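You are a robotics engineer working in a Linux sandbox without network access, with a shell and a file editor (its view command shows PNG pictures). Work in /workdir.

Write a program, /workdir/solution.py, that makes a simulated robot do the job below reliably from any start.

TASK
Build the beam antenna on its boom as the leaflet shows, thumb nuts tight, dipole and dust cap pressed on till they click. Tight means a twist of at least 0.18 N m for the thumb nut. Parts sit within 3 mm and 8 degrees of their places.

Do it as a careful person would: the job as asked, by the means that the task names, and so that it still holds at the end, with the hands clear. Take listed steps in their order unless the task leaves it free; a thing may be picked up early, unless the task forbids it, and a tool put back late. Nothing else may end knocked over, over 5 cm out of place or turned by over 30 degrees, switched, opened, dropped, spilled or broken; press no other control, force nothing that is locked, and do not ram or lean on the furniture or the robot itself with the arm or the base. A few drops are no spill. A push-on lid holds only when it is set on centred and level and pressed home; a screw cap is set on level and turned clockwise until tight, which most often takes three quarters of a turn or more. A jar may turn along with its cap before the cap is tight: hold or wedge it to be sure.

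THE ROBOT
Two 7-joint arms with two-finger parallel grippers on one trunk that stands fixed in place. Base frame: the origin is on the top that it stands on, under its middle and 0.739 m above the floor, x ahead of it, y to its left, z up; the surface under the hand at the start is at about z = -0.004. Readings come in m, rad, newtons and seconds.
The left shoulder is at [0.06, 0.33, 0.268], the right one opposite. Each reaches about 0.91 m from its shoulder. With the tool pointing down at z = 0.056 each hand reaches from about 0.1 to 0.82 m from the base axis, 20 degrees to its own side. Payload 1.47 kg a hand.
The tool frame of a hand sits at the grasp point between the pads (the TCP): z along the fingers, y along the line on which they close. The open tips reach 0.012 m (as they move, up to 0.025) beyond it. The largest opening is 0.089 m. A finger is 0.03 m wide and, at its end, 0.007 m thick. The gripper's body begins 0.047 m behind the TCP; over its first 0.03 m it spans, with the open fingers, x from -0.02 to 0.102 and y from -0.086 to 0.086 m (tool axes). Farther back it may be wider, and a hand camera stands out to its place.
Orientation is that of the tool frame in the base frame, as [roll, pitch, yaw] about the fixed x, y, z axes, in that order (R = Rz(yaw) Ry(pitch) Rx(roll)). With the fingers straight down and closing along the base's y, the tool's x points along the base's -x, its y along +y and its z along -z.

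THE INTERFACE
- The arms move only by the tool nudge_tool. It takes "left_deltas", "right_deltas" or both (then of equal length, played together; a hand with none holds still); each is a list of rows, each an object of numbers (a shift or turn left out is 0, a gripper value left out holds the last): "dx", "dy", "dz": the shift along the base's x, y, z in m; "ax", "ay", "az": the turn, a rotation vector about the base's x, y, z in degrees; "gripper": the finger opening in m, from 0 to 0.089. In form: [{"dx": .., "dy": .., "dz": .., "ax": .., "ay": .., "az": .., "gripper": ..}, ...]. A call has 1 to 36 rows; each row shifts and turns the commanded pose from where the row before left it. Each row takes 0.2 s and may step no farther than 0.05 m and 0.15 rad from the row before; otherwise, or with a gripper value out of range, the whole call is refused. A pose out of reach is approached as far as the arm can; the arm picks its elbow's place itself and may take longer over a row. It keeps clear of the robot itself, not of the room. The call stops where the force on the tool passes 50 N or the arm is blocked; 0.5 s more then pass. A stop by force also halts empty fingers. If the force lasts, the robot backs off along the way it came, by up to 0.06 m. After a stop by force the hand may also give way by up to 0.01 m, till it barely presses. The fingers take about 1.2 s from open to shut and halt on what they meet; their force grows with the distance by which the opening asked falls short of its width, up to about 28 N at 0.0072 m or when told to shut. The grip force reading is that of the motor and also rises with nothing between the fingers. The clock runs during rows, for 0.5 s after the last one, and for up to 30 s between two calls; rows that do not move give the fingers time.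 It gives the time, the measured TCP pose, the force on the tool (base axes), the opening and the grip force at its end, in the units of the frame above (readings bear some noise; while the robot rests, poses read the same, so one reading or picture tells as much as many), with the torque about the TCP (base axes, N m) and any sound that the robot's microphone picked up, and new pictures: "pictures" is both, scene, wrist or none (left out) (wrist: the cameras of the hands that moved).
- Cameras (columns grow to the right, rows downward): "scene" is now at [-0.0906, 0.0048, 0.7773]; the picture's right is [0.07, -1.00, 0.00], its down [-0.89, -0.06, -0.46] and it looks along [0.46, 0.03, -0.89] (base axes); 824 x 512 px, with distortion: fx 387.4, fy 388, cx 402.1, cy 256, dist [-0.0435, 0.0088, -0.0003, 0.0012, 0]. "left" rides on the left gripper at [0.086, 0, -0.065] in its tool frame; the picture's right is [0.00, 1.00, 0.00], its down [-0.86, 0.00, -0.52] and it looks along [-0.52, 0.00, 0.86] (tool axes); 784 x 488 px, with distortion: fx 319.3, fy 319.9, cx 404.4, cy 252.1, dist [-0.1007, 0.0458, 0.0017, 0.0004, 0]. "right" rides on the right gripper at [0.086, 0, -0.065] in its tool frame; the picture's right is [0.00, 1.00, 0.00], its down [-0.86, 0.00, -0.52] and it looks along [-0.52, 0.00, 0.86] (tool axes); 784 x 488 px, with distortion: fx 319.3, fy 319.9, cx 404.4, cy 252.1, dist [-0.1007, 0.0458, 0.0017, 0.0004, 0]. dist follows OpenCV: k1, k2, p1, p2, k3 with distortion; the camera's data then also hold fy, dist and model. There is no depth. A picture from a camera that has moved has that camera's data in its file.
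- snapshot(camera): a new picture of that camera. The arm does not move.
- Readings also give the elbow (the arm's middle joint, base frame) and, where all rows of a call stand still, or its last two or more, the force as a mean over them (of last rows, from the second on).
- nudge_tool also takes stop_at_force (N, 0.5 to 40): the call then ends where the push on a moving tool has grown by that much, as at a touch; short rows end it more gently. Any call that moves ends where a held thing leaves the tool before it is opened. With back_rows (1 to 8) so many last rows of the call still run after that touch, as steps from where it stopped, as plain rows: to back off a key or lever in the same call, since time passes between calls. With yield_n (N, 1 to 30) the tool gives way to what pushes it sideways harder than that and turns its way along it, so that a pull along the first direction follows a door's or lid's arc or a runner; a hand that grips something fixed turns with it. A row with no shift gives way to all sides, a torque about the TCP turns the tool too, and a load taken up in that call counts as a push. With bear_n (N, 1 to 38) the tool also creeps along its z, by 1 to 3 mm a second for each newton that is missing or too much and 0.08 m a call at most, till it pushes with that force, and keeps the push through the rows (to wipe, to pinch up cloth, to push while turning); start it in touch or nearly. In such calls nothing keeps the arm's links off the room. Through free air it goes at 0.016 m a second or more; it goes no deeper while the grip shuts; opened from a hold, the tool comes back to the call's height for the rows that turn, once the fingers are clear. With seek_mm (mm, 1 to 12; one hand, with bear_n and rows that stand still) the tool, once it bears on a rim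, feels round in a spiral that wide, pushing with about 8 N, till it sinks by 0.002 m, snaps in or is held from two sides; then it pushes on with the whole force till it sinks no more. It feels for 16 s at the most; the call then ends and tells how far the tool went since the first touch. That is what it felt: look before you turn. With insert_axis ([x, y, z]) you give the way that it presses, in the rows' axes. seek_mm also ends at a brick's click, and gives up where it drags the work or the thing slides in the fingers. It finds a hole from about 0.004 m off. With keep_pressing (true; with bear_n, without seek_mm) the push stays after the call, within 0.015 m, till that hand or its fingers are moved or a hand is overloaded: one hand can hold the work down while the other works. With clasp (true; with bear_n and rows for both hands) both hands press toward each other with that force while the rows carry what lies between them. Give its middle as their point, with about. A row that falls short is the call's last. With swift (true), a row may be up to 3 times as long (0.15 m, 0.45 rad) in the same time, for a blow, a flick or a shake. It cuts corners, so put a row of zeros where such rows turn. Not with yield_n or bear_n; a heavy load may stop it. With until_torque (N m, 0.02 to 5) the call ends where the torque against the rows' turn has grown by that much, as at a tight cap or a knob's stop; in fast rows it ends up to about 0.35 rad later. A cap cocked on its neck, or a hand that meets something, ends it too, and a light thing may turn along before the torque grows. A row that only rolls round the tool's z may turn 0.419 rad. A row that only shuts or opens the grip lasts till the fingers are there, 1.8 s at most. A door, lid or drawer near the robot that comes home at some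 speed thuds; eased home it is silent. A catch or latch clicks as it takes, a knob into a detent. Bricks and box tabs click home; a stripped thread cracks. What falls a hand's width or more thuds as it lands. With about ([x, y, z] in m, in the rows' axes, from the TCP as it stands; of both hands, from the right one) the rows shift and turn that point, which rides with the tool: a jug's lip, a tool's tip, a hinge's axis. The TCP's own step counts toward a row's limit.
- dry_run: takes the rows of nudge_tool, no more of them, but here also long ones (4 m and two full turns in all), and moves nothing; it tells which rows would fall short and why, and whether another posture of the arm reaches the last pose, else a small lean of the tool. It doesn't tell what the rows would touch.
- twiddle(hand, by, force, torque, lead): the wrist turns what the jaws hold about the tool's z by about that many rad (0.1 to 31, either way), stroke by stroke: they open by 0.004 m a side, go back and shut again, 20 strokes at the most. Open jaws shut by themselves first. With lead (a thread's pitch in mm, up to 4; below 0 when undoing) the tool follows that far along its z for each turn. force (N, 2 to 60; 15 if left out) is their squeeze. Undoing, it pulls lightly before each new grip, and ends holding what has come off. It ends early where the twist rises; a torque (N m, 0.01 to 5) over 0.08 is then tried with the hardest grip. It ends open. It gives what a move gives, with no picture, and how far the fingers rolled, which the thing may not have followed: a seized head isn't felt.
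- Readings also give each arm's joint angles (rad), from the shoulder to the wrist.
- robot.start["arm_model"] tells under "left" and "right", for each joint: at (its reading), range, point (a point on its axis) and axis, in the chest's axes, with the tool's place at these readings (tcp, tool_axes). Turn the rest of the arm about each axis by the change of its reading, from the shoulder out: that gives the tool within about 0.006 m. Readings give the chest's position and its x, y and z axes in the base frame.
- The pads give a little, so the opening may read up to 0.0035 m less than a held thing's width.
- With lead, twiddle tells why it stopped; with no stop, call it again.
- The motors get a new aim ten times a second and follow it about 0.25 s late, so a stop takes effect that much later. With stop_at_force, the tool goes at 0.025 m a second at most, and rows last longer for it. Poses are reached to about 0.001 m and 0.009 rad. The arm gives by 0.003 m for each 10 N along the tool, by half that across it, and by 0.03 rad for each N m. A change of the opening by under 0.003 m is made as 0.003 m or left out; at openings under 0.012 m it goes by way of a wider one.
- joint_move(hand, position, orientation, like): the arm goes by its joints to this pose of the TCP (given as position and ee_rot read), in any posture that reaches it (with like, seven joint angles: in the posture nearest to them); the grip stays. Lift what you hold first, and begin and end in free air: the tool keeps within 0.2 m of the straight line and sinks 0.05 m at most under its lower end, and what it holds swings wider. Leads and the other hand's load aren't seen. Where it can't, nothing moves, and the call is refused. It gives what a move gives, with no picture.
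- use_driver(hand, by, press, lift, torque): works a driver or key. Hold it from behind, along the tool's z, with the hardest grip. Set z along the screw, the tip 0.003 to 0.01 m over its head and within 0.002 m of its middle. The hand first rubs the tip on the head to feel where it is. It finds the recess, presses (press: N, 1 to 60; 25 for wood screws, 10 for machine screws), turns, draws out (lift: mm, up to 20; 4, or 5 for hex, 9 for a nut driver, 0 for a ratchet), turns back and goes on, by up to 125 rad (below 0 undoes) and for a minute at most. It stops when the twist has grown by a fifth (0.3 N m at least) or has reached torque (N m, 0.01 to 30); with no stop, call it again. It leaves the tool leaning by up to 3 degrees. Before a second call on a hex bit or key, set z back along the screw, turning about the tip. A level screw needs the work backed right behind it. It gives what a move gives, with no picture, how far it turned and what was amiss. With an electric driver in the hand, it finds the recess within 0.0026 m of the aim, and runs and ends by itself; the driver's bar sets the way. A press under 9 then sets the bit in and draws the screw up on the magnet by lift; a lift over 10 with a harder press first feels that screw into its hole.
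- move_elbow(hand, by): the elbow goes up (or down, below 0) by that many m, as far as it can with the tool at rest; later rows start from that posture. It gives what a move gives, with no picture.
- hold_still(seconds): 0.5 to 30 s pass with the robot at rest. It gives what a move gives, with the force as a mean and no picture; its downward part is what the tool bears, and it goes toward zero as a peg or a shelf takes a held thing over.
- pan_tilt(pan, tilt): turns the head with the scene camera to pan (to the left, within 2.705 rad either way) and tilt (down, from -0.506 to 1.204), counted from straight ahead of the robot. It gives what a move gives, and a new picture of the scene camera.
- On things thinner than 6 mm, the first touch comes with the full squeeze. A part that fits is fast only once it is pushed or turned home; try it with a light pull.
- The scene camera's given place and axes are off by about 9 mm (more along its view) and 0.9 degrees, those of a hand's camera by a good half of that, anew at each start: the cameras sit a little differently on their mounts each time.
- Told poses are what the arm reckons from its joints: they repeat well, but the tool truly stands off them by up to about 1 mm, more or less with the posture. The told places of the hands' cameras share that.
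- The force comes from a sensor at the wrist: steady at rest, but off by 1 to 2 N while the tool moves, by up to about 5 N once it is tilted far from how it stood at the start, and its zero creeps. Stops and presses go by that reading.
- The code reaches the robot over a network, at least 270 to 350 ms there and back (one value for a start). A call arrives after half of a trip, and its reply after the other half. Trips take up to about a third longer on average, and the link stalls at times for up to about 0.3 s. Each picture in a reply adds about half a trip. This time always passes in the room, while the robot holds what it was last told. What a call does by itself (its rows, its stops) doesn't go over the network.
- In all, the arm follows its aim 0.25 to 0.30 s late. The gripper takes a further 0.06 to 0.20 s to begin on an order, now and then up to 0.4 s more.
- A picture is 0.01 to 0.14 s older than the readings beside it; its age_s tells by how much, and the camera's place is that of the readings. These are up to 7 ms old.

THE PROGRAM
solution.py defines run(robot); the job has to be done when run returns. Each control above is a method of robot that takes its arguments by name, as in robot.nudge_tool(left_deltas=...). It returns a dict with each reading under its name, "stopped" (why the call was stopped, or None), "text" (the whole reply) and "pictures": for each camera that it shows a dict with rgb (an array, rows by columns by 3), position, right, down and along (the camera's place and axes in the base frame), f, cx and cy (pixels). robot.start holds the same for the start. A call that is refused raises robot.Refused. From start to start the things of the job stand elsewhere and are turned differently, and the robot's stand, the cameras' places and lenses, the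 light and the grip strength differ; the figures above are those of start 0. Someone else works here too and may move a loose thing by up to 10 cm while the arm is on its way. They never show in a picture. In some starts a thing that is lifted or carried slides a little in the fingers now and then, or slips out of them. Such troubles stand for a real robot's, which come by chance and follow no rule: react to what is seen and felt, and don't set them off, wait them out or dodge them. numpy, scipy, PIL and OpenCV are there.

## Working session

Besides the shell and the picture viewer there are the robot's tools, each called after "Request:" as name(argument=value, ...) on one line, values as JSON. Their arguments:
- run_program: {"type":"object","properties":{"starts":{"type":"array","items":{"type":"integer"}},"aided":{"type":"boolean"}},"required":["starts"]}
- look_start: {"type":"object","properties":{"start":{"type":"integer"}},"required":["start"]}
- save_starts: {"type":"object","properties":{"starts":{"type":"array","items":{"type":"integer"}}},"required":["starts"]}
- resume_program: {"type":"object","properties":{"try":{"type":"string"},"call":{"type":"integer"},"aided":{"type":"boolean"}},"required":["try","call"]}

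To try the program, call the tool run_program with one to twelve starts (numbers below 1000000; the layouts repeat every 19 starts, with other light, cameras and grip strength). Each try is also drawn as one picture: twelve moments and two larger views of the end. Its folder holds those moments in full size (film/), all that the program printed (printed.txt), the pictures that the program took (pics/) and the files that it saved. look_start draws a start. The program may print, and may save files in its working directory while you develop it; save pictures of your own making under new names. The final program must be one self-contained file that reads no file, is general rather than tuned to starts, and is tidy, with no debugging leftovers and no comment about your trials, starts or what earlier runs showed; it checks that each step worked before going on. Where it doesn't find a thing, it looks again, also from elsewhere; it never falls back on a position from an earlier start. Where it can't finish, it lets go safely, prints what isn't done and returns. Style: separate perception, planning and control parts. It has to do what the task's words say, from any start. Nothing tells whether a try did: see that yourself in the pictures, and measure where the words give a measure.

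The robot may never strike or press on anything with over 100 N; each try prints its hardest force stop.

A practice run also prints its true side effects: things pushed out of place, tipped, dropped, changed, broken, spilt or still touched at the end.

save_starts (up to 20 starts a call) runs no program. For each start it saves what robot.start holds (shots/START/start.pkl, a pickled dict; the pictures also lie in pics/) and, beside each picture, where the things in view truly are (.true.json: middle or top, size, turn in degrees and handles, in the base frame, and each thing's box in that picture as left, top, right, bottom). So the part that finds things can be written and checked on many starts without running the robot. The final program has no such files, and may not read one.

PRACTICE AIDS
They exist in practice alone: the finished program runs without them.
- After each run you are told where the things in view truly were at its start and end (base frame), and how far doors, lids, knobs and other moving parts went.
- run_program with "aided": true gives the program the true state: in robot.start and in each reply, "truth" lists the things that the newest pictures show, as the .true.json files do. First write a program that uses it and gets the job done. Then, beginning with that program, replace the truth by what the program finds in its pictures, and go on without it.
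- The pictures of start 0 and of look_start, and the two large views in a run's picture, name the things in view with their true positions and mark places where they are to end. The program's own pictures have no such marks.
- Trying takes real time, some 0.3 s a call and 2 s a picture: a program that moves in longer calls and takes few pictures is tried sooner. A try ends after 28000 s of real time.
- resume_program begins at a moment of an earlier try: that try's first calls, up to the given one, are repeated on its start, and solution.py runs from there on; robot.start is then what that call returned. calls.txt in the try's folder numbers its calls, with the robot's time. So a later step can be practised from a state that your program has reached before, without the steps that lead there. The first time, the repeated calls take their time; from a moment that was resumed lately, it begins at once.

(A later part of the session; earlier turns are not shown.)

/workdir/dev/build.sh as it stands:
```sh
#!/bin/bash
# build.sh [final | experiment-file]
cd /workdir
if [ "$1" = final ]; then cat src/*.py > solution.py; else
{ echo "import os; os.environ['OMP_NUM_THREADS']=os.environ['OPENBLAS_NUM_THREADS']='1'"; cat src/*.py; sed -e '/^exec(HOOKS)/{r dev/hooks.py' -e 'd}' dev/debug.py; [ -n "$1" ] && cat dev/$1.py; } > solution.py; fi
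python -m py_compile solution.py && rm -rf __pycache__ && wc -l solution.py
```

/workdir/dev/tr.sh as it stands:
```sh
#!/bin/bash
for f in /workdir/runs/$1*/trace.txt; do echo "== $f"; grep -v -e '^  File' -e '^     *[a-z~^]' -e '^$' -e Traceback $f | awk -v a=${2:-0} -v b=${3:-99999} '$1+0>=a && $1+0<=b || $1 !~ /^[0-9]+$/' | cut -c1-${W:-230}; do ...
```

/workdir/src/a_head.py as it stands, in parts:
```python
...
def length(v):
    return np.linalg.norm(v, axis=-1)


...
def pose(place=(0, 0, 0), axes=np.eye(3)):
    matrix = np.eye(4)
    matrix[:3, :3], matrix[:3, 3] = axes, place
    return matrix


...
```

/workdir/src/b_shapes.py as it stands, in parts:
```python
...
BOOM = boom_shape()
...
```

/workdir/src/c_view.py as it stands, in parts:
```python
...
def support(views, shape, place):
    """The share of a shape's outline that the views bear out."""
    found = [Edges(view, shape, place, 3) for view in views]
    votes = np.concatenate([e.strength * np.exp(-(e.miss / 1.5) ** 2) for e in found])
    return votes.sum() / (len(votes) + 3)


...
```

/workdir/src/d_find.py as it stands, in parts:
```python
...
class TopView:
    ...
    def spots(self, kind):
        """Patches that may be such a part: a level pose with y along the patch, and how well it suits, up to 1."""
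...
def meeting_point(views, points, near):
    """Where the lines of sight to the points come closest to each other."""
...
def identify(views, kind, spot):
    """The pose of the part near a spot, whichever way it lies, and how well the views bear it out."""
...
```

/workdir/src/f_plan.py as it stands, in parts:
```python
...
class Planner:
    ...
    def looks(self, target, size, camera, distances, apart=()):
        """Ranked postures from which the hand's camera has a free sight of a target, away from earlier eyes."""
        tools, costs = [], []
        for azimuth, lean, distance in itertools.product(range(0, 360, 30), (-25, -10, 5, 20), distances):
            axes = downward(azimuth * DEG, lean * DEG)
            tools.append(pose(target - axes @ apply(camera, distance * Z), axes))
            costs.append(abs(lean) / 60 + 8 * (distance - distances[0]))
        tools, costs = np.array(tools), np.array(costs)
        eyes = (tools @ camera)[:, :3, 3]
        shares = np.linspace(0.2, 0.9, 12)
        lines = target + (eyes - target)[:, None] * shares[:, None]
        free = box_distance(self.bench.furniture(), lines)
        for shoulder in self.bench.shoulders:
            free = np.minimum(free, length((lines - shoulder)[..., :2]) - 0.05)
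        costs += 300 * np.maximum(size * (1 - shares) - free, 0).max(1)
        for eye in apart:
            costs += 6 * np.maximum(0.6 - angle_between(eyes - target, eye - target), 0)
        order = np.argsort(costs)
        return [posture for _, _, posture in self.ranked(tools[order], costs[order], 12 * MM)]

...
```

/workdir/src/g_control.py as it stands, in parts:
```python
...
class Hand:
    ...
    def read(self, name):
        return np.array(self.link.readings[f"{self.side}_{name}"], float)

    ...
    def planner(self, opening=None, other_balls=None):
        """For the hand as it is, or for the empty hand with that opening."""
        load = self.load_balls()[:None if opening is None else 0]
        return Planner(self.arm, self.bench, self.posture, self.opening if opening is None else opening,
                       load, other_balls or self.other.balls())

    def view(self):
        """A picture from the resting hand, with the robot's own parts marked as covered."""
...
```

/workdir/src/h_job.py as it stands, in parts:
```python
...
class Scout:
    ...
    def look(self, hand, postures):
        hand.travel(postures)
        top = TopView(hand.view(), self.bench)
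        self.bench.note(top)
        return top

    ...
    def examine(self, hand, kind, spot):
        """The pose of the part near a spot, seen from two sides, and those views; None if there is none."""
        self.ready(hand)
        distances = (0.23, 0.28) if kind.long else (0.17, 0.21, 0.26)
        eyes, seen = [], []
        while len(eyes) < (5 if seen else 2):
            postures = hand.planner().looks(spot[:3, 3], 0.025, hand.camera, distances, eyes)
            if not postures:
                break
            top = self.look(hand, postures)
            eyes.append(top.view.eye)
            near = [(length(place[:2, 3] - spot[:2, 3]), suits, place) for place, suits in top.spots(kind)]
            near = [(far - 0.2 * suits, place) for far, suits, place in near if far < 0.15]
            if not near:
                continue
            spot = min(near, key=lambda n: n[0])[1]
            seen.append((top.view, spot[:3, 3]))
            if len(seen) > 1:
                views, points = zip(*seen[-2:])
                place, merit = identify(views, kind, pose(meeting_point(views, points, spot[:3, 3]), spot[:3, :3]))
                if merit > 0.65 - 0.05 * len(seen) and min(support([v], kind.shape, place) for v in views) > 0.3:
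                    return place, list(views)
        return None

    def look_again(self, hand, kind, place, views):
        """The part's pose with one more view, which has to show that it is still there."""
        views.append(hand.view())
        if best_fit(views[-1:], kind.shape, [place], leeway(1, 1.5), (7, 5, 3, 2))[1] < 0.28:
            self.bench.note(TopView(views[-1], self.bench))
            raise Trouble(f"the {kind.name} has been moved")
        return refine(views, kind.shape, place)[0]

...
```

View /workdir/pics/v.png

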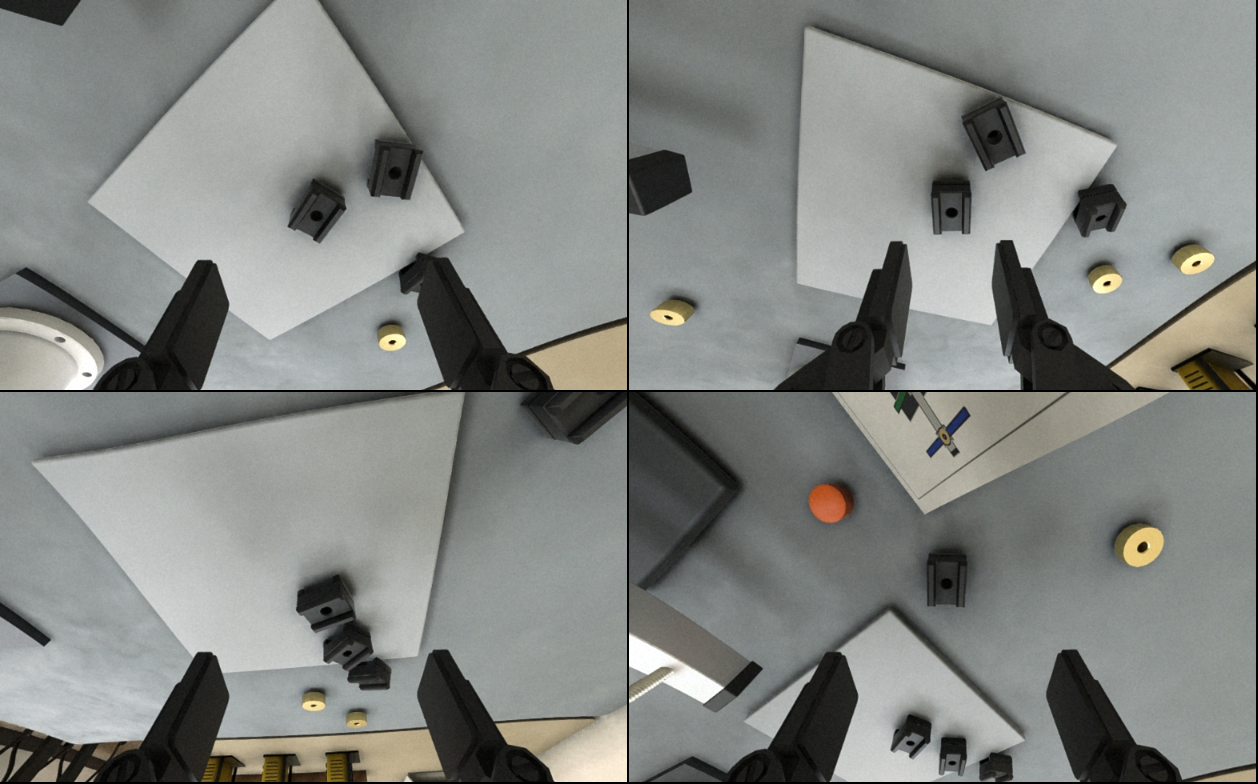

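```bash
cd /workdir && python - <<'E'
import re
def sub(f,a,b):
    s=open(f).read(); assert s.count(a)==1,(f,a,s.count(a)); open(f,'w').write(s.replace(a,b))
sub('src/f_plan.py','''(-25, -10, 5, 20), distances):''','''(-25, -10, 5, 20, 35), distances):''')
sub('src/f_plan.py','''costs.append(abs(lean) / 60 + 8''','''costs.append(((lean - 10) / 28) ** 2 + 8''')
sub('src/f_plan.py','''6 * np.maximum(0.6 - angle_between''','''6 * np.maximum(0.5 - angle_between''')
s=open('src/h_job.py').read()
a=s.index("        eyes, seen = [], []"); b=s.index("    def look_again")
s=s[:a]+'''        eyes, seen = [], []
        for _ in range(6):
            postures = hand.planner().looks(spot[:3, 3], 0.025, hand.camera, distances, eyes)
            if not postures or len(eyes) > len(seen) + 1:
                break
            top = self.look(hand, postures)
            eyes.append(top.view.eye)
            near = [(length(place[:2, 3] - spot[:2, 3]), suits, place) for place, suits in top.spots(kind)]
            far, _, place = min(near, key=lambda n: n[0] - 0.1 * n[1], default=(np.inf, 0, None))
            if far > 0.15:
                continue
            if far > (0.06 if kind.long else 0.025):
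                eyes, seen = [], []
            spot = place
            if far < 0.06:
                seen.append((top.view, spot[:3, 3]))
            if len(seen) > 1:
                views, points = zip(*seen[-2:])
                place, merit = identify(views, kind, pose(meeting_point(views, points, spot[:3, 3]), spot[:3, :3]))
                if merit > 0.8 - 0.07 * len(seen) and min(support([v], kind.shape, place) for v in views) > 0.3:
                    return place, list(views)
        return None

'''+s[b:]
s=s.replace('''            if far > (0.06 if kind.long else 0.025):
                eyes, seen = [], []
''','''            if far > (0.06 if kind.long else 0.025):
                eyes, seen = eyes[-1:] if far < 0.06 else [], []
''')
open('src/h_job.py','w').write(s)
E
cat > dev/ed.py <<'E'
def sub(f,a,b):
    f='/workdir/'+f; s=open(f).read(); assert s.count(a)==1,(f,a,s.count(a)); open(f,'w').write(s.replace(a,b))
def between(f,a,b,new):
    f='/workdir/'+f; s=open(f).read(); assert s.count(a)==1,(f,a,s.count(a)); i=s.index(a); j=s.index(b,i) if b else len(s); open(f,'w').write(s[:i]+new+s[j:])
E
dev/build.sh
```

```text
2151 solution.py
```

Request:
run_program(starts=[11,9,12,16], aided=true)

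```text
start 11: the program ran to its end; ended at 3003 s after 1415 calls; force stops 0; side effects: none; picture: runs/017_start11/film.png
truly, at the start (base frame, m): element saddle middle [0.268, -0.238, 0.005], turned 2.0 degrees; red element middle [0.394, 0.289, 0.016], turned -61.0 degrees; element saddle middle [0.36, -0.589, 0.005], turned 37.0 degrees; gold element middle [0.356, 0.355, 0.016], turned -61.0 degrees; element saddle middle [0.213, -0.467, 0.005], turned -67.0 degrees; green element middle [0.412, 0.256, 0.016], turned -61.0 degrees; element saddle middle [0.191, -0.365, 0.005], turned 170.0 degrees; blue element middle [0.375, 0.322, 0.016], turned -61.0 degrees; thumb nut middle [0.468, -0.532, 0.001], turned -25.0 degrees; thumb nut middle [0.152, -0.173, 0.001], turned 156.0 degrees; thumb nut middle [0.456, -0.311, 0.009], turned 133.0 degrees; thumb nut middle [0.537, -0.362, 0.001], turned -32.0 degrees; loop dipole middle [0.435, 0.216, 0.025], turned -61.0 degrees; dust cap middle [0.266, -0.556, 0.002], turned -153.0 degrees; antenna leaflet middle [0.611, -0.059, 0.127], turned -88.0 degrees; antenna boom middle [0.358, -0.072, 0.042], turned -88.0 degrees
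truly, at the end (base frame, m): element saddle middle [0.362, -0.15, 0.068], turned 92.0 degrees; red element middle [0.352, 0.089, 0.078], turned -89.0 degrees; element saddle middle [0.365, -0.235, 0.068], turned 93.0 degrees; gold element middle [0.358, -0.066, 0.078], turned -87.0 degrees; element saddle middle [0.358, -0.066, 0.068], turned -88.0 degrees; green element middle [0.361, -0.15, 0.078], turned -88.0 degrees; element saddle middle [0.351, 0.089, 0.068], turned -88.0 degrees; blue element middle [0.365, -0.235, 0.078], turned -87.0 degrees; thumb nut middle [0.361, -0.15, 0.089], turned 75.0 degrees; thumb nut middle [0.352, 0.09, 0.089], turned 77.0 degrees; thumb nut middle [0.358, -0.065, 0.089], turned 173.0 degrees; thumb nut middle [0.365, -0.235, 0.089], turned 179.0 degrees; loop dipole middle [0.355, 0.015, 0.089], turned -88.0 degrees; dust cap middle [0.282, 0.039, 0.004], turned 121.0 degrees; orange link plug middle [0.261, 0.577, 0.017], turned -88.0 degrees; white link plug middle [0.264, 0.517, 0.017], turned -88.0 degrees

start 9: the program ran to its end; ended at 1784 s after 748 calls; force stops 0; side effects: beam dipole is still touched; picture: runs/017_start9/film.png
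truly, at the start (base frame, m): element saddle middle [0.385, -0.336, 0.012], turned -63.0 degrees; red element middle [0.324, 0.329, 0.015], turned -64.0 degrees; element saddle middle [0.489, -0.224, 0.004], turned -33.0 degrees; gold element middle [0.291, 0.397, 0.015], turned -64.0 degrees; element saddle middle [0.424, -0.429, 0.008], turned 130.0 degrees; green element middle [0.341, 0.295, 0.015], turned -64.0 degrees; element saddle middle [0.438, -0.335, 0.012], turned 143.0 degrees; blue element middle [0.307, 0.363, 0.015], turned -64.0 degrees; thumb nut middle [0.151, -0.15, 0.0], turned -45.0 degrees; thumb nut middle [0.606, -0.266, 0.0], turned -108.0 degrees; thumb nut middle [0.423, -0.546, 0.0], turned -13.0 degrees; thumb nut middle [0.372, -0.493, 0.0], turned -39.0 degrees; loop dipole middle [0.198, 0.104, 0.008], turned 14.0 degrees; dust cap middle [0.456, -0.149, 0.001], turned 152.0 degrees; parts board middle [0.356, -0.332, -0.003], turned -83.0 degrees; antenna leaflet middle [0.575, 0.035, 0.126], turned -85.0 degrees
truly, at the end (base frame, m): element saddle middle [0.326, 0.15, 0.067], turned -84.0 degrees; red element middle [0.326, 0.15, 0.077], turned -84.0 degrees; element saddle middle [0.351, -0.089, 0.067], turned 96.0 degrees; gold element middle [0.343, -0.004, 0.077], turned -84.0 degrees; element saddle middle [0.36, -0.174, 0.067], turned -85.0 degrees; green element middle [0.351, -0.089, 0.077], turned -84.0 degrees; element saddle middle [0.342, -0.004, 0.067], turned -85.0 degrees; blue element middle [0.361, -0.174, 0.077], turned -86.0 degrees; thumb nut middle [0.36, -0.174, 0.088], turned -55.0 degrees; thumb nut middle [0.351, -0.089, 0.088], turned -111.0 degrees; thumb nut middle [0.342, -0.004, 0.088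], turned 121.0 degrees; thumb nut middle [0.326, 0.15, 0.088], turned 96.0 degrees; loop dipole middle [0.199, 0.103, 0.058], turned -175.0 degrees; dust cap middle [0.456, -0.149, 0.001], turned 152.0 degrees; antenna boom middle [0.343, -0.012, 0.041], turned -84.0 degrees; element rest middle [0.328, 0.321, 0.003], turned -64.0 degrees

start 12: the program ran to its end; ended at 3259 s after 1634 calls; force stops 0; side effects: none; picture: runs/017_start12/film.png
truly, at the start (base frame, m): element saddle middle [0.257, -0.188, 0.009], turned -48.0 degrees; red element middle [0.291, 0.397, 0.02], turned -58.0 degrees; element saddle middle [0.64, -0.147, 0.009], turned 30.0 degrees; gold element middle [0.251, 0.462, 0.02], turned -58.0 degrees; element saddle middle [0.24, -0.048, 0.009], turned -7.0 degrees; green element middle [0.311, 0.365, 0.02], turned -58.0 degrees; element saddle middle [0.358, -0.487, 0.009], turned -32.0 degrees; blue element middle [0.271, 0.429, 0.02], turned -58.0 degrees; thumb nut middle [0.306, -0.348, 0.005], turned -175.0 degrees; thumb nut middle [0.238, -0.131, 0.005], turned 62.0 degrees; thumb nut middle [0.493, -0.068, 0.005], turned -101.0 degrees; thumb nut middle [0.454, -0.408, 0.005], turned 38.0 degrees; loop dipole middle [0.335, 0.325, 0.028], turned -58.0 degrees; dust cap middle [0.475, -0.451, 0.005], turned 16.0 degrees; antenna leaflet middle [0.626, 0.142, 0.13], turned -85.0 degrees; antenna boom middle [0.377, 0.031, 0.046], turned -85.0 degrees
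truly, at the end (base frame, m): element saddle middle [0.376, 0.039, 0.072], turned -86.0 degrees; red element middle [0.362, 0.193, 0.082], turned -85.0 degrees; element saddle middle [0.384, -0.046, 0.072], turned 94.0 degrees; gold element middle [0.377, 0.039, 0.082], turned 95.0 degrees; element saddle middle [0.362, 0.193, 0.072], turned -85.0 degrees; green element middle [0.384, -0.046, 0.082], turned -87.0 degrees; element saddle middle [0.391, -0.131, 0.072], turned 95.0 degrees; blue element middle [0.392, -0.131, 0.082], turned -85.0 degrees; thumb nut middle [0.384, -0.047, 0.093], turned -116.0 degrees; thumb nut middle [0.362, 0.192, 0.093], turned -9.0 degrees; thumb nut middle [0.376, 0.038, 0.093], turned -98.0 degrees; thumb nut middle [0.392, -0.131, 0.093], turned 48.0 degrees; loop dipole middle [0.369, 0.118, 0.092], turned -85.0 degrees; dust cap middle [0.142, -0.007, 0.005], turned 30.0 degrees; plan key middle [0.258, 0.554, 0.029], turned -85.0 degrees; steward radio middle [0.223, -0.716, 0.076], turned -82.0 degrees

start 16: the program ran to its end; ended at 1601 s after 698 calls; force stops 0; side effects: none; picture: runs/017_start16/film.png
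truly, at the start (base frame, m): element saddle middle [0.268, -0.436, 0.019], turned -116.0 degrees; red element middle [0.481, 0.308, 0.022], turned -99.0 degrees; element saddle middle [0.137, -0.227, 0.011], turned 98.0 degrees; gold element middle [0.493, 0.383, 0.022], turned -99.0 degrees; green element middle [0.475, 0.271, 0.022], turned -99.0 degrees; element saddle middle [0.187, -0.07, 0.011], turned -36.0 degrees; blue element middle [0.487, 0.346, 0.022], turned -99.0 degrees; thumb nut middle [0.109, -0.136, 0.007], turned -131.0 degrees; thumb nut middle [0.475, -0.325, 0.007], turned -137.0 degrees; thumb nut middle [0.399, -0.332, 0.007], turned -172.0 degrees; thumb nut middle [0.383, -0.468, 0.007], turned -103.0 degrees; loop dipole middle [0.468, 0.225, 0.03], turned -99.0 degrees; dust cap middle [0.382, -0.409, 0.007], turned 33.0 degrees; antenna leaflet middle [0.524, -0.067, 0.133], turned -109.0 degrees; element rest middle [0.479, 0.299, 0.01], turned -99.0 degrees; antenna boom middle [0.312, -0.023, 0.048], turned -104.0 degrees
truly, at the end (base frame, m): element saddle middle [0.294, -0.098, 0.074], turned -105.0 degrees; red element middle [0.353, 0.134, 0.084], turned -104.0 degrees; element saddle middle [0.273, -0.18, 0.074], turned 76.0 degrees; gold element middle [0.315, -0.016, 0.084], turned -104.0 degrees; element saddle middle [0.314, -0.016, 0.074], turned -104.0 degrees; green element middle [0.294, -0.098, 0.084], turned -106.0 degrees; element saddle middle [0.353, 0.135, 0.074], turned -104.0 degrees; blue element middle [0.273, -0.18, 0.084], turned -104.0 degrees; thumb nut middle [0.353, 0.134, 0.095], turned 143.0 degrees; thumb nut middle [0.475, -0.325, 0.007], turned -137.0 degrees; thumb nut middle [0.293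, -0.099, 0.095], turned -178.0 degrees; thumb nut middle [0.314, -0.016, 0.095], turned 19.0 degrees; loop dipole middle [0.468, 0.225, 0.03], turned -99.0 degrees; dust cap middle [0.382, -0.409, 0.007], turned 33.0 degrees; plan key middle [0.374, 0.51, 0.031], turned -104.0 degrees; steward radio middle [0.132, -0.73, 0.078], turned -102.0 degrees
```

```bash
cd /workdir; W=170 dev/tr.sh 017_start11 | grep -v -e "twiddle" | head -150
```

```text
== /workdir/runs/017_start11/trace.txt
 16   25 calibrate [-2.2 0.0 -4.5 | -0.2 0.3 0.1] [357.2 -72.0 -6.6 | -0.0 0.0 -87.4] 0.87
 44   70 calibrate [-0.7 2.5 -4.5 | -0.3 0.6 -0.4] [357.9 -72.4 -6.1 | 0.0 -0.0 -87.5] 0.88
 56   89 ## build saddle 31 mm from the red end
 62  100 identify saddle [191.4 -365.8 4.8 | -0.0 -0.0 170.4] 0.78 err [ 0.4 -0.8 -0.2] yaw 170.0 tilt 0
 62  100 take right grip(w30 lean30 c3.3) slant 30 spare 16
 78  126 inspect [-0.  0.  0.] sup 0.56 open 29.9 err [ 1.  -0.3 -0.3] yaw 170.0 tilt 0
 83  133 inspect [-0.1 -0.  -0. ] sup 0.46 open 29.9 err [0.2 0.8 0.1] yaw -88.0 tilt 0
 89  143 hole: part [ 0.1  0.1 21.3] seen [0.9 0.5 0. ] cam [-0.9 -0.  -0.5] F [-0.   0.3  0. ]
101  161 on_seat -0.0 err [-0.3  1.4 -0.5] yaw -88.0 tilt 0
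101  161 ## build saddle 186 mm from the red end
109  177 identify saddle [213.6 -467.5 5.1 | 0.0 0.0 -67.2] 0.68 err [ 0.6 -0.5  0.1] yaw -67.0 tilt 0
109  177 take right grip(w30 lean15 c2.9) slant 15 spare 16
121  195 inspect [ 0.1  0.  -0. ] sup 0.57 open 29.9 err [ 0.5 -0.5  0. ] yaw -67.0 tilt 0
126  203 inspect [0.1 0.  0. ] sup 0.40 open 29.9 err [ 0.2 -0.6  1.9] yaw -88.0 tilt 1
134  216 hole: part [ 0.1  0.1 20.9] seen [-0.1  0.1  0. ] cam [ 1.  -0.  -0.3] F [0.2 0.1 0. ]
145  232 on_seat 0.8 err [-0.5 -0.4  0.4] yaw -88.0 tilt 0
145  232 ## build saddle 271 mm from the red end
153  245 identify saddle [268.0 -238.0 5.4 | 0.0 -0.0 -177.8] 0.84 err [0.  0.  0.4] yaw 2.0 tilt 0
153  245 take right grip(w24 lean0 c0.5) slant 0 spare 16
165  265 inspect [0.1 0.  0. ] sup 0.80 open 23.9 err [-0.2  0.4  0.4] yaw 2.0 tilt 1
172  275 inspect [-0.1 -0.  -0. ] sup 0.70 open 23.9 err [-0.5 -0.3  0.1] yaw 92.0 tilt 0
180  288 hole: part [-0.4 -0.6 20.3] seen [-0.1 -0.   0. ] cam [-0. -1. -0.] F [0.1 0.  0.2]
193  307 on_seat 0.2 err [ 0.3 -0.4 -0.2] yaw 92.0 tilt 0
193  307 ## build saddle 356 mm from the red end
200  319 identify saddle [360.5 -588.6 5.0 | -180.0 0.0 -142.6] 0.59 err [0.5 0.4 0. ] yaw 37.0 tilt 0
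203  324 identify saddle [360.6 -588.6 4.8 | -0.0 0.0 -142.1] 0.81 err [ 0.6  0.4 -0.2] yaw 37.0 tilt 0
203  324 take right grip(w24 lean0 c0.5) slant 0 spare 16
215  343 inspect [0.1 0.  0. ] sup 0.74 open 23.9 err [0.  0.2 0. ] yaw 38.0 tilt 0
220  351 inspect [0.1 0.  0. ] sup 0.67 open 23.9 err [-0.  -0.3 -0.4] yaw 92.0 tilt 0
227  363 hole: part [-0.   0.3 20.1] seen [ 0.1 -0.6 -0. ] cam [0. 1. 0.] F [-0.   0.1 -0.2]
239  380 on_seat 0.9 err [0.  0.7 0.5] yaw 92.0 tilt 0
239  380 ## build red element 31 mm from the red end
246  392 identify red element [392.6 288.7 15.1 | 0.0 0.0 -60.3] 0.94 err [-1.4 -0.3 -0.9] yaw -61.0 tilt 0
246  392 take left grip(w12 lean0 c0.2) slant 0 spare 16
258  410 inspect [ 0.1 -0.  -0. ] sup 0.75 open 12.0 err [-0.7 -0.4 -1. ] yaw -60.0 tilt 0
263  417 inspect [ 0.1  0.  -0.1] sup 0.80 open 12.0 err [-1.1  0.6 -1.1] yaw -88.0 tilt 0
269  427 hole: part [ 0.2  0.2 11.2] seen [ 0.1  0.5 -0. ] cam [0. 1. 0.] F [ 0.1 -0.1 -0. ]
282  445 on_seat -1.5 err [-1.1 -0.2 -2.1] yaw -89.0 tilt 0
282  445 ## build gold element 186 mm from the red end
289  456 identify gold element [355.4 354.8 15.4 | -0.0 0.0 -60.3] 0.91 err [-0.6 -0.2 -0.6] yaw -61.0 tilt 0
289  456 take left grip(w12 lean0 c0.2) slant 0 spare 16
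301  476 inspect [ 0. -0. -0.] sup 0.80 open 12.0 err [-1.  -0.3 -0.6] yaw -60.0 tilt 0
306  483 inspect [ 0. -0. -0.] sup 0.82 open 12.0 err [-1.   0.8 -0.6] yaw -87.0 tilt 0
313  494 hole: part [ 0.4  0.2 10.3] seen [-0.1 -0.4 -0. ] cam [-0.  1.  0.] F [ 0.1 -0.1 -0. ]
325  511 on_seat -1.2 err [-1.1 -0.1 -1.8] yaw -87.0 tilt 0
325  511 ## build green element 271 mm from the red end
332  523 identify green element [411.5 255.6 15.5 | 0.0 0.0 -60.3] 0.92 err [-0.5 -0.4 -0.5] yaw -61.0 tilt 0
332  523 take left grip(w12 lean0 c0.2) slant 0 spare 16
344  543 inspect [ 0. -0. -0.] sup 0.84 open 12.0 err [-0.6 -0.1 -1.2] yaw -60.0 tilt 0
351  554 inspect [-0.  0.  0.] sup 0.67 open 12.0 err [-0.2  0.3 -0.2] yaw -87.0 tilt 0
358  566 hole: part [-0.6  0.1 10.1] seen [ 0.   0.8 -0.1] cam [0. 1. 0.] F [-0.1  0.  -0. ]
368  580 on_seat -0.7 err [-0.3  1.  -1.4] yaw -87.0 tilt 0
368  580 ## build blue element 356 mm from the red end
375  592 identify blue element [374.2 321.6 15.4 | -0.0 0.0 -60.3] 0.95 err [-0.8 -0.4 -0.6] yaw -61.0 tilt 0
375  592 take left grip(w12 lean0 c0.2) slant 0 spare 16
387  612 inspect [ 0.  -0.  -0.1] sup 0.81 open 12.0 err [-0.4 -0.5 -0.5] yaw -60.0 tilt 1
394  623 inspect [0.1 0.  0. ] sup 0.75 open 12.0 err [-0.   0.8  0.1] yaw -88.0 tilt 0
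401  634 hole: part [0.6 0.6 9.6] seen [-0.1  1.   0. ] cam [-0.  1. -0.] F [ 0.   0.1 -0. ]
412  649 on_seat -1.2 err [-1.4  1.1 -1.9] yaw -87.0 tilt 0
412  649 ## build thumb nut 31 mm from the red end
422  670 identify thumb nut [152.2 -173.4 1.6 | 0.0 0.0 -173.4] 0.77 err [ 0.2 -0.4  0.6] yaw 156.0 tilt 0
422  670 take right grip(w26 lean30 c3.3) slant 30 spare 16
434  690 inspect SLID [-3.   3.5  0.2] sup 0.51 open 25.3 err [-4.2 -1.3 -0.8] yaw 156.0 tilt 1
440  699 inspect [ 0.1  0.  -0. ] sup 0.59 open 25.3 err [-3.2  2.8 -1.4] yaw 92.0 tilt 1
454  721    miss [0. 0.] [-0.8  0.3] [-0.3  0.3  5.7]
459  730    miss [1. 0.] [ 0.2 -0.6] [-0.1 -0.3  5.3]
464  738    miss [0. 1.] [-0.7  0.9] [ 0.1 -0.3  5.4]
469  746    miss [ 1. -1.] [ 0.3 -0.8] [ 0.  -0.5  4.8]
474  755    miss [1. 1.] [0.9 1. ] [-0.2 -0.3  5.1]
479  763    miss [ 2. -1.] [ 1.7 -1.4] [-0.2 -0.3  4.7]
485  773 hole: part [-2.7 -2.9  5. ] seen [ 0.1 -0.3  0. ] cam [ 0.6  0.6 -0.5] F [-1.8  1.2  4.5]
489  777 on_seat 6.2 err [-0.3  0.4  0.1] yaw 92.0 tilt 0
496  850 on_seat 3.2 err [-0.3  0.4  0.1] yaw 163.0 tilt 0
500  918 on_seat 0.6 err [-0.3  0.4 -0.5] yaw -6.0 tilt 0
504  958 on_seat -0.2 err [-0.3  0.4 -0.3] yaw 76.0 tilt 0
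504  958 ## build thumb nut 186 mm from the red end
512  971 identify thumb nut [456.6 -310.5 9.4 | -0.0 0.0 -172.5] 0.77 err [0.6 0.5 0.4] yaw 133.0 tilt 0
512  971 take right grip(w26 lean0 c0.5) slant 0 spare 16
525  991 inspect [0.1 0.  0. ] sup 0.59 open 25.5 err [ 0.3  0.1 -0.2] yaw 134.0 tilt 1
531 1001 inspect [0. 0. 0.] sup 0.44 open 25.5 err [-0.3  0.3  0.5] yaw -171.0 tilt 0
543 1020 hole: part [0.4 0.6 6.5] seen [ 0.1  1.  -0. ] cam [ 0.7  0.7 -0. ] F [-1.8 -1.9  5.4]
548 1026 on_seat 5.4 err [-0.5  0.6 -0.7] yaw -171.0 tilt 0
552 1093 on_seat 3.4 err [-0.5  0.6  0.3] yaw -63.0 tilt 0
557 1161 on_seat 1.1 err [-0.5  0.6 -0.1] yaw 115.0 tilt 0
562 1202 on_seat -0.7 err [-0.5  0.6 -0.8] yaw 173.0 tilt 0
562 1202 ## build thumb nut 271 mm from the red end
569 1215 identify thumb nut [468.5 -531.9 1.1 | 0.0 -0.0 -179.1] 0.83 err [0.5 0.1 0.1] yaw -25.0 tilt 0
569 1215 take right grip(w26 lean0 c0.5) slant 0 spare 16
583 1236 inspect [-0.1 -0.   0. ] sup 0.69 open 26.0 err [ 0.8  0.2 -0. ] yaw -25.0 tilt 1
589 1245 inspect SLID [-2.3  2.9 -2.5] sup 0.64 open 25.3 err [-0.7  2.5 -2.4] yaw 90.0 tilt 0
602 1266    miss [0. 0.] [0.5 0. ] [ 0.6 -1.3  8.2]
608 1276    miss [0. 1.] [0.4 1.1] [-0.4 -0.2  7.9]
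614 1286    miss [-1.  0.] [-0.6  0.5] [-0.6 -0.4  7. ]
620 1296    miss [ 0. -1.] [ 0.4 -0.5] [-0.7 -0.5  7.3]
625 1304    miss [ 0. -2.] [-0.1 -2. ] [-0.7 -0.5  3.6]
632 1316 hole: part [-1.7 -0.4  3.3] seen [-0.4  1.2 -0. ] cam [1.  0.3 0. ] F [ 0.1 -2.7  7.1]
637 1321 on_seat 5.3 err [-0.8  0.6 -0.8] yaw 90.0 tilt 0
641 1388 on_seat 3.4 err [-0.8  0.6  0.3] yaw -149.0 tilt 0
645 1454 on_seat 0.8 err [-0.8  0.6 -0.3] yaw 31.0 tilt 0
650 1496 on_seat -0.8 err [-0.8  0.6 -0.9] yaw 75.0 tilt 0
650 1496 ## build thumb nut 356 mm from the red end
659 1511 identify thumb nut [537.6 -362.2 1.5 | 0.0 0.0 -175.1] 0.78 err [ 0.6 -0.2  0.5] yaw -32.0 tilt 0
659 1511 take right grip(w26 lean0 c0.5) slant 0 spare 16
669 1527    > nudge_tool {'stop_at_force': 12} z60.6 F [0.1, -0.6, -0.9] stopped in row 8 (right hand): the held thing left the tool; the commanded pose is now the measur
671 1529 PRINT the thumb nut slipped out of the fingers; trying again
680 1541 identify thumb nut [578.6 -389.8 -3.2 | 0.0 -0.0 -174.3] 0.76 err [ 0.6  0.2 -4.2] yaw 145.0 tilt 180
680 1541 take right grip(w26 lean0 c0.7) slant 0 spare 16
692 1559 inspect [-0.2 -0.1  0. ] sup 0.56 open 25.5 err [-0.   0.8 -4.7] yaw 147.0 tilt 179
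696 1565 inspect [-0.1 -0.   0. ] sup 0.52 open 25.5 err [-0.5  0.3 -4.5] yaw -155.0 tilt 180
714 1594 hole: part [ 0.3 -0.3  1.8] seen [0.1 0.2 0. ] cam [ 0.7  0.7 -0. ] F [-4.1 -0.9  7.9]
719 1599 on_seat 1.7 err [-0.   0.7 -4.4] yaw -155.0 tilt 180
723 1669 on_seat -0.5 err [-0.   0.7 -3.6] yaw -110.0 tilt 180
727 1734 on_seat -2.4 err [-0.   0.7 -3.4] yaw 72.0 tilt 180
732 1775 on_seat -4.1 err [-0.   0.7 -4.2] yaw 179.0 tilt 180
732 1775 ## build dipole 106 mm from the red end
740 1789 identify dipole [433.9 215.4 25.4 | -0.0 -0.0 -60.4] 0.81 err [-1.1 -0.6  0.4] yaw -61.0 tilt 0
740 1789 take left grip(w30 lean0 c0.6) slant 0 spare 16
752 1808 inspect SLID [-2.9  3.2 -0.7] sup 0.48 open 29.9 err [-3.3 -1.8 -2.7] yaw -61.0 tilt 0
759 1818 inspect SLID [ 3.2 -2.3  0.4] sup 0.66 open 29.9 err [-0.8  1.2 -0.8] yaw -87.0 tilt 1
766 1829 hole: part [0.8 0.8 2.6] seen [ 0.6  0.8 -0. ] cam [0. 1. 0.] F [-0.1 -0.1  0.2]
776 1844    > nudge_tool {} z107.6 F [-4.4, 5.8, 21.7] heard: snap
788 1861 on_seat 0.2 err [-1.7  0.9 -0.4] yaw -88.0 tilt 0
788 1861 ## build dust cap 106 mm from the red end
796 1876 identify dust cap [266.0 -556.2 1.9 | 0.0 0.0 -176.3] 0.95 err [ 0.  -0.2 -0.1] yaw -153.0 tilt 0
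796 1876 take right grip(w21 lean0 c0.4) slant 0 spare 16
808 1894 inspect [-0.  0.  0.] sup 0.79 open 20.7 err [0.5 0.2 0. ] yaw -154.0 tilt 0
808 1894 ## put_down  right
813 1910    > nudge_tool {'stop_at_force': 3} z23.1 F [0.6, -0.1, -0.2] stopped in row 11 (right hand): the force on the tool changed by as much as was asked; the command
823 1928 PRINT the left arm has no clear way; trying again
833 1944 identify dust cap [202.2 46.5 1.6 | 0.0 -0.0 179.9] 0.88 err [ 0.2  0.5 -0.4] yaw -68.0 tilt 0
833 1944 take left grip(w21 lean0 c0.4) slant 0 spare 16
845 1963 inspect [-0. -0.  0.] sup 0.74 open 20.7 err [-0.1  0.7 -0.6] yaw -69.0 tilt 1
845 1963 ## put_down  left
850 1978    > nudge_tool {'stop_at_force': 3} z23.1 F [0.4, 0.0, 0.2] stopped in row 13 (left hand): the force on the tool changed by as much as was asked; the commanded 
860 1992 identify dust cap [331.9 187.0 1.4 | 0.0 -0.0 -179.6] 0.87 err [-1.1 -0.  -0.6] yaw 79.0 tilt 0
860 1992 take left grip(w21 lean0 c0.4) slant 0 spare 16
872 2011 inspect [-0.  0.  0.] sup 0.63 open 20.5 err [-0.6 -0.2 -0.3] yaw 79.0 tilt 0
872 2011 ## put_down  left
877 2025    > nudge_tool {'stop_at_force': 3} z22.4 F [0.5, -0.5, -0.2] stopped in row 12 (left hand): the force on the tool changed by as much as was asked; the commande
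880 2030 PRINT the left arm has no clear way; trying again
892 2050 identify dust cap [202.0 45.1 1.9 | -0.0 -0.0 -179.5] 0.92 err [ 0.   0.1 -0.1] yaw -57.0 tilt 0
892 2050 take left grip(w21 lean0 c0.4) slant 0 spare 16
905 2070 inspect [-0.  0.  0.] sup 0.60 open 20.5 err [-0.6  0.6  0.3] yaw -57.0 tilt 0
905 2070 ## put_down  left
909 2081    > nudge_tool {'stop_at_force': 3} z24.0 F [0.6, -0.4, -0.3] stopped in row 11 (left hand): the force on the tool changed by as much as was asked; the commande
923 2106 identify dust cap [162.4 -46.9 2.1 | -0.0 -0.0 -44.8] 0.91 err [0.4 0.1 0.1] yaw -58.0 tilt 0
923 2106 take right grip(w21 lean0 c0.4) slant 0 spare 16
935 2124 inspect [-0.1 -0.  -0. ] sup 0.55 open 20.7 err [ 0.1  0.  -0.1] yaw -59.0 tilt 0
935 2124 ## put_down  right
```

```bash
cd /workdir && cat > dev/odd.sh <<'E'
#!/bin/bash
# notable lines only
W=${W:-190} /workdir/dev/tr.sh $1 $2 $3 | awk '/^==/ || /PRINT|SLID|!!|EMPTY|REFUSED|BOOM|## [^b]|END|Error|miss/ || (/   > / && !/twiddle/) || /tilt ([4-9]|[0-9][0-9]+)$/' 
E
chmod +x dev/odd.sh; dev/odd.sh 017_start9; dev/odd.sh 017_start16;  dev/odd.sh 017_start12 0 900; W=300 dev/tr.sh 017_start16 | grep twiddle | head -4
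```

```text
== /workdir/runs/017_start9/trace.txt
196  311 identify saddle [424.8 -428.9 8.3 | 18.8 -0.3 -49.4] 0.77 err [0.8 0.1 0.3] yaw 130.0 tilt 18
208  331 inspect [ 0.1  0.  -0. ] sup 0.78 open 24.0 err [0.7 0.3 0.3] yaw 131.0 tilt 18
444  704    miss [0. 0.] [-0.2  0.9] [-0.  -0.   4.7]
448  710    miss [1. 0.] [0.8 0.8] [ 0.1 -0.   4.6]
553 1169 inspect SLID [-3.2  2.3 -2.7] sup 0.71 open 25.7 err [-1.   3.2 -2.3] yaw -109.0 tilt 1
572 1199    miss [0. 0.] [-0.4 -0.4] [-0.5 -0.6  5.2]
577 1207    miss [0. 1.] [-0.2  0.8] [-0.4 -0.3  4.7]
582 1215    miss [ 1. -1.] [ 1.3 -0.9] [-0.3 -0.2  4.6]
587 1224    miss [1. 0.] [1.  0.3] [-0.  -0.1  3.8]
592 1232    miss [-1.  1.] [-0.7  0.8] [-0.2 -0.1  3.9]
598 1241    miss [ 0. -2.] [-0.4 -1.9] [ 0.2 -0.1  8.2]
650 1474 inspect SLID [-2.6  2.1 -0.5] sup 0.79 open 25.7 err [-0.7 -3.  -1.1] yaw -45.0 tilt 0
669 1504    miss [0. 0.] [ 0.1 -0.1] [ 0.3 -0.1  6.2]
674 1512    miss [0. 1.] [0.1 0.9] [-0.1 -0.2  6.1]
679 1520    miss [-1. -1.] [-0.8 -0.7] [0.1 0.  5.9]
684 1529    miss [1. 1.] [0.8 0.8] [-0.3 -0.1  5.7]
719 1727 identify dipole [198.3 104.3 8.6 | -162.1 90.0 31.9] 0.64 err [0.3 0.3 0.6] yaw 14.0 tilt 90
722 1734 identify dipole [198.7 104.2 9.3 | 175.1 90.0 9.3] 0.69 err [0.7 0.2 1.3] yaw 14.0 tilt 90
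736 1757 inspect SLID [-8.3  3.  -0. ] sup 0.56 open 4.3 err [-1.6  8.2 -1.7] yaw 173.0 tilt 90
736 1757 ## pass_on  left
736 1757 !! pass_on  left TROUBLE the left arm has no clear way
736 1757 PRINT the left arm has no clear way; trying again
737 1760 ## pass_on  left
737 1760 !! pass_on  left TROUBLE the left arm has no clear way
737 1760 PRINT the left arm has no clear way; trying again
738 1762 ## put_down  left
738 1762 !! put_down  left TROUBLE the left arm has no clear way
738 1762 PRINT the left arm has no clear way; trying again
739 1764 ## pass_on  left
739 1764 !! pass_on  left TROUBLE the left arm has no clear way
739 1764 PRINT the left arm has no clear way; trying again
740 1766 ## put_down  left
740 1766 !! put_down  left TROUBLE the left arm has no clear way
740 1766 PRINT the left arm has no clear way; trying again
741 1769 ## pass_on  left
741 1769 !! pass_on  left TROUBLE the left arm has no clear way
741 1769 PRINT the left arm has no clear way; trying again
742 1771 ## put_down  left
742 1771 !! put_down  left TROUBLE the left arm has no clear way
742 1771 PRINT the left arm has no clear way; trying again
743 1773 ## pass_on  left
743 1773 !! pass_on  left TROUBLE the left arm has no clear way
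743 1773 PRINT the left arm has no clear way; trying again
744 1775 ## put_down  left
744 1775 !! put_down  left TROUBLE the left arm has no clear way
744 1775 PRINT the left arm has no clear way; trying again
745 1777 ## pass_on  left
745 1777 !! pass_on  left TROUBLE the left arm has no clear way
745 1777 PRINT the left arm has no clear way; trying again
746 1779 ## put_down  left
746 1779 !! put_down  left TROUBLE the left arm has no clear way
746 1779 PRINT the left arm has no clear way; trying again
747 1782 ## pass_on  left
747 1782 !! pass_on  left TROUBLE the left arm has no clear way
747 1782 PRINT the left arm has no clear way; trying again
748 1784 PRINT Stopped: the dipole 106 mm from the red end could not be fitted.
748 1784 ## put_down  left
748 1784 !! put_down  left TROUBLE the left arm has no clear way
748 1784 PRINT Not done: dipole 106 mm from the red end, dust cap 106 mm from the red end
748 1784 END cpu 32
== /workdir/runs/017_start16/trace.txt
108  172 identify saddle [166.2 -439.7 14.4 | 17.9 0.5 -10.6] 0.80 err [0.2 0.3 0.4] yaw 169.0 tilt 18
122  194 inspect [ 0.1  0.  -0. ] sup 0.75 open 24.0 err [-0.1  0.2 -0.8] yaw 170.0 tilt 18
264  419 inspect SLID [-2.4 -0.4  0.1] sup 0.85 open 12.0 err [-2.3  0.9 -0.7] yaw -99.0 tilt 0
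276  437    miss [0. 0.] [ 0.2 -0.4] [-0.1  0.2  8.5]
281  445    miss [-1.  0.] [-1.3  0. ] [-1.   0.3  5.5]
286  453    miss [0. 1.] [0.6 0.1] [ 0.2 -1.1  5.8]
291  461    miss [-1.  1.] [-0.8  0.6] [-1.  -0.1  5.3]
296  470    miss [2. 0.] [ 2.1 -0.5] [ 0.3 -0.1  6.1]
301  478    miss [ 1. -1.] [ 1.  -0.9] [ 0.1 -0.1  5.9]
306  486    miss [1. 1.] [1.4 0.3] [-0.1  0.2  4.9]
311  494    miss [-1. -1.] [-1.2 -0.7] [-1.2  0.4  5. ]
356  564 inspect SLID [-0.3 -1.5 -0. ] sup 0.89 open 12.0 err [-0.3  0.3  0.1] yaw -104.0 tilt 0
487  774 inspect SLID [-3.   2.4 -0.6] sup 0.70 open 25.6 err [-0.8 -2.8 -1.6] yaw -131.0 tilt 0
507  804    miss [0. 0.] [0.4 0.2] [-0.2 -0.3  3.5]
512  812    miss [-1.  0.] [-0.8  0. ] [-0.3 -0.4  4. ]
518  822    miss [ 1. -1.] [ 1.9 -0.6] [-0.7 -0.6  6.2]
523  830    miss [ 0. -1.] [ 0.4 -1.1] [-0.5 -0.3  4.2]
529  840    miss [-1.  1.] [-0.4  1.3] [0.6 1.2 6.4]
632 1308 inspect SLID [-2.8  2.6 -2.6] sup 0.53 open 25.2 err [ 0.7  3.4 -2.3] yaw -172.0 tilt 0
655 1343    miss [0. 0.] [0.8 0.4] [-0.4 -0.6  7.3]
661 1353    miss [ 0. -1.] [ 0.4 -0.2] [-0.3 -0.5  7.5]
685 1543 PRINT the right arm has no clear way; trying again
686 1547 PRINT the right arm has no clear way; trying again
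687 1552 PRINT the right arm has no clear way; trying again
688 1556 PRINT the right arm has no clear way; trying again
689 1561 PRINT the right arm has no clear way; trying again
690 1565 PRINT the right arm has no clear way; trying again
691 1570 PRINT the right arm has no clear way; trying again
692 1574 PRINT the right arm has no clear way; trying again
693 1578 PRINT the right arm has no clear way; trying again
694 1583 PRINT the right arm has no clear way; trying again
695 1588 PRINT the right arm has no clear way; trying again
696 1593 PRINT the right arm has no clear way; trying again
697 1597 PRINT Stopped: the thumb nut 356 mm from the red end could not be fitted.
698 1600 PRINT Not done: thumb nut 356 mm from the red end, dipole 106 mm from the red end, dust cap 106 mm from the red end
698 1600 END cpu 58
== /workdir/runs/017_start12/trace.txt
225  367    miss [0. 0.] [ 0.1 -0.2] [ 0.5 -0.8  5.7]
440  701 inspect SLID [-2.   2.8 -0.2] sup 0.73 open 25.9 err [-2.7  0.4 -1.7] yaw 66.0 tilt 1
458  729    miss [0. 0.] [ 0.4 -0.1] [-0.7 -0.3  6. ]
497  944 PRINT the right arm has no clear way; trying again
536 1004    miss [0. 0.] [0.  0.5] [-0.2  0.1  6.6]
540 1011    miss [-1.  0.] [-1.2  0.6] [-0.1  0.4  7.4]
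641 1458 inspect SLID [-3.3  3.4 -0.5] sup 0.77 open 25.9 err [-2.4  0.  -2.8] yaw 37.0 tilt 1
658 1485    miss [0. 0.] [0.4 0.4] [ 0.1 -0.   5. ]
663 1493    miss [-1.  0.] [-0.4  0.3] [-0.1 -0.3  4.6]
668 1501    miss [-1. -1.] [-0.4 -0.7] [-0.1  0.3  4.9]
673 1509    miss [2. 0.] [3.  0.7] [ 0.3 -0.   4.9]
678 1518    miss [ 1. -1.] [ 2.  -0.5] [-0.2 -0.3  4.4]
683 1526    miss [-2.  0.] [-1.1  0.5] [0.1 0.1 4.3]
688 1534    miss [1. 1.] [2.  1.5] [-0.4 -0.   4. ]
733 1759 inspect SLID [-4.2  2.8 -0.8] sup 0.53 open 30.1 err [-2.4 -2.4 -3.1] yaw -58.0 tilt 1
739 1767 inspect SLID [ 3.5 -2.6  0.9] sup 0.69 open 30.1 err [ 0.1  0.5 -0.2] yaw -85.0 tilt 1
747 1780    miss [0. 0.] [ 0.1 -0.6] [-3.8 -0.8  8.1]
786 1840 ## press_home  left dipole 106 mm from
805 1869    > nudge_tool {} z136.3 F [-9.2, 6.8, 30.8] heard: snap
842 1926 ## put_down  right
846 1939    > nudge_tool {'stop_at_force': 3} z26.9 F [-0.5, 2.1, 0.3] stopped in row 11 (right hand): the force on the tool changed by as much as was asked; the commanded pose now lies on t
871 1980 ## put_down  left
874 1991    > nudge_tool {'stop_at_force': 3} z27.2 F [-0.2, 0.3, -0.8] stopped in row 11 (left hand): the force on the tool changed by as much as was asked; the commanded pose now lies on t
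544  927    > twiddle {'by': 31, 'force': 15, 'torque': 0.26, 'lead': 1.0} z119.4 F [0.0, -0.3, 0.1] fingers rolled: 17.977 | strokes: 7
548  994    > twiddle {'by': 31, 'force': 15, 'torque': 0.26, 'lead': 1.0} z118.2 F [0.2, -0.2, 0.2] fingers rolled: 15.708 | strokes: 6
552 1032    > twiddle {'by': 31, 'force': 15, 'torque': 0.26, 'lead': 1.0} z117.1 F [0.5, -0.4, 0.4] fingers rolled: 4.032 | strokes: 4 | stopped: the twist at the wrist rose to the torque asked for
598 1162    > twiddle {'by': 31, 'force': 15, 'torque': 0.26, 'lead': 1.0} z119.2 F [-0.1, 0.0, 0.8] fingers rolled: 16.93 | strokes: 6
```

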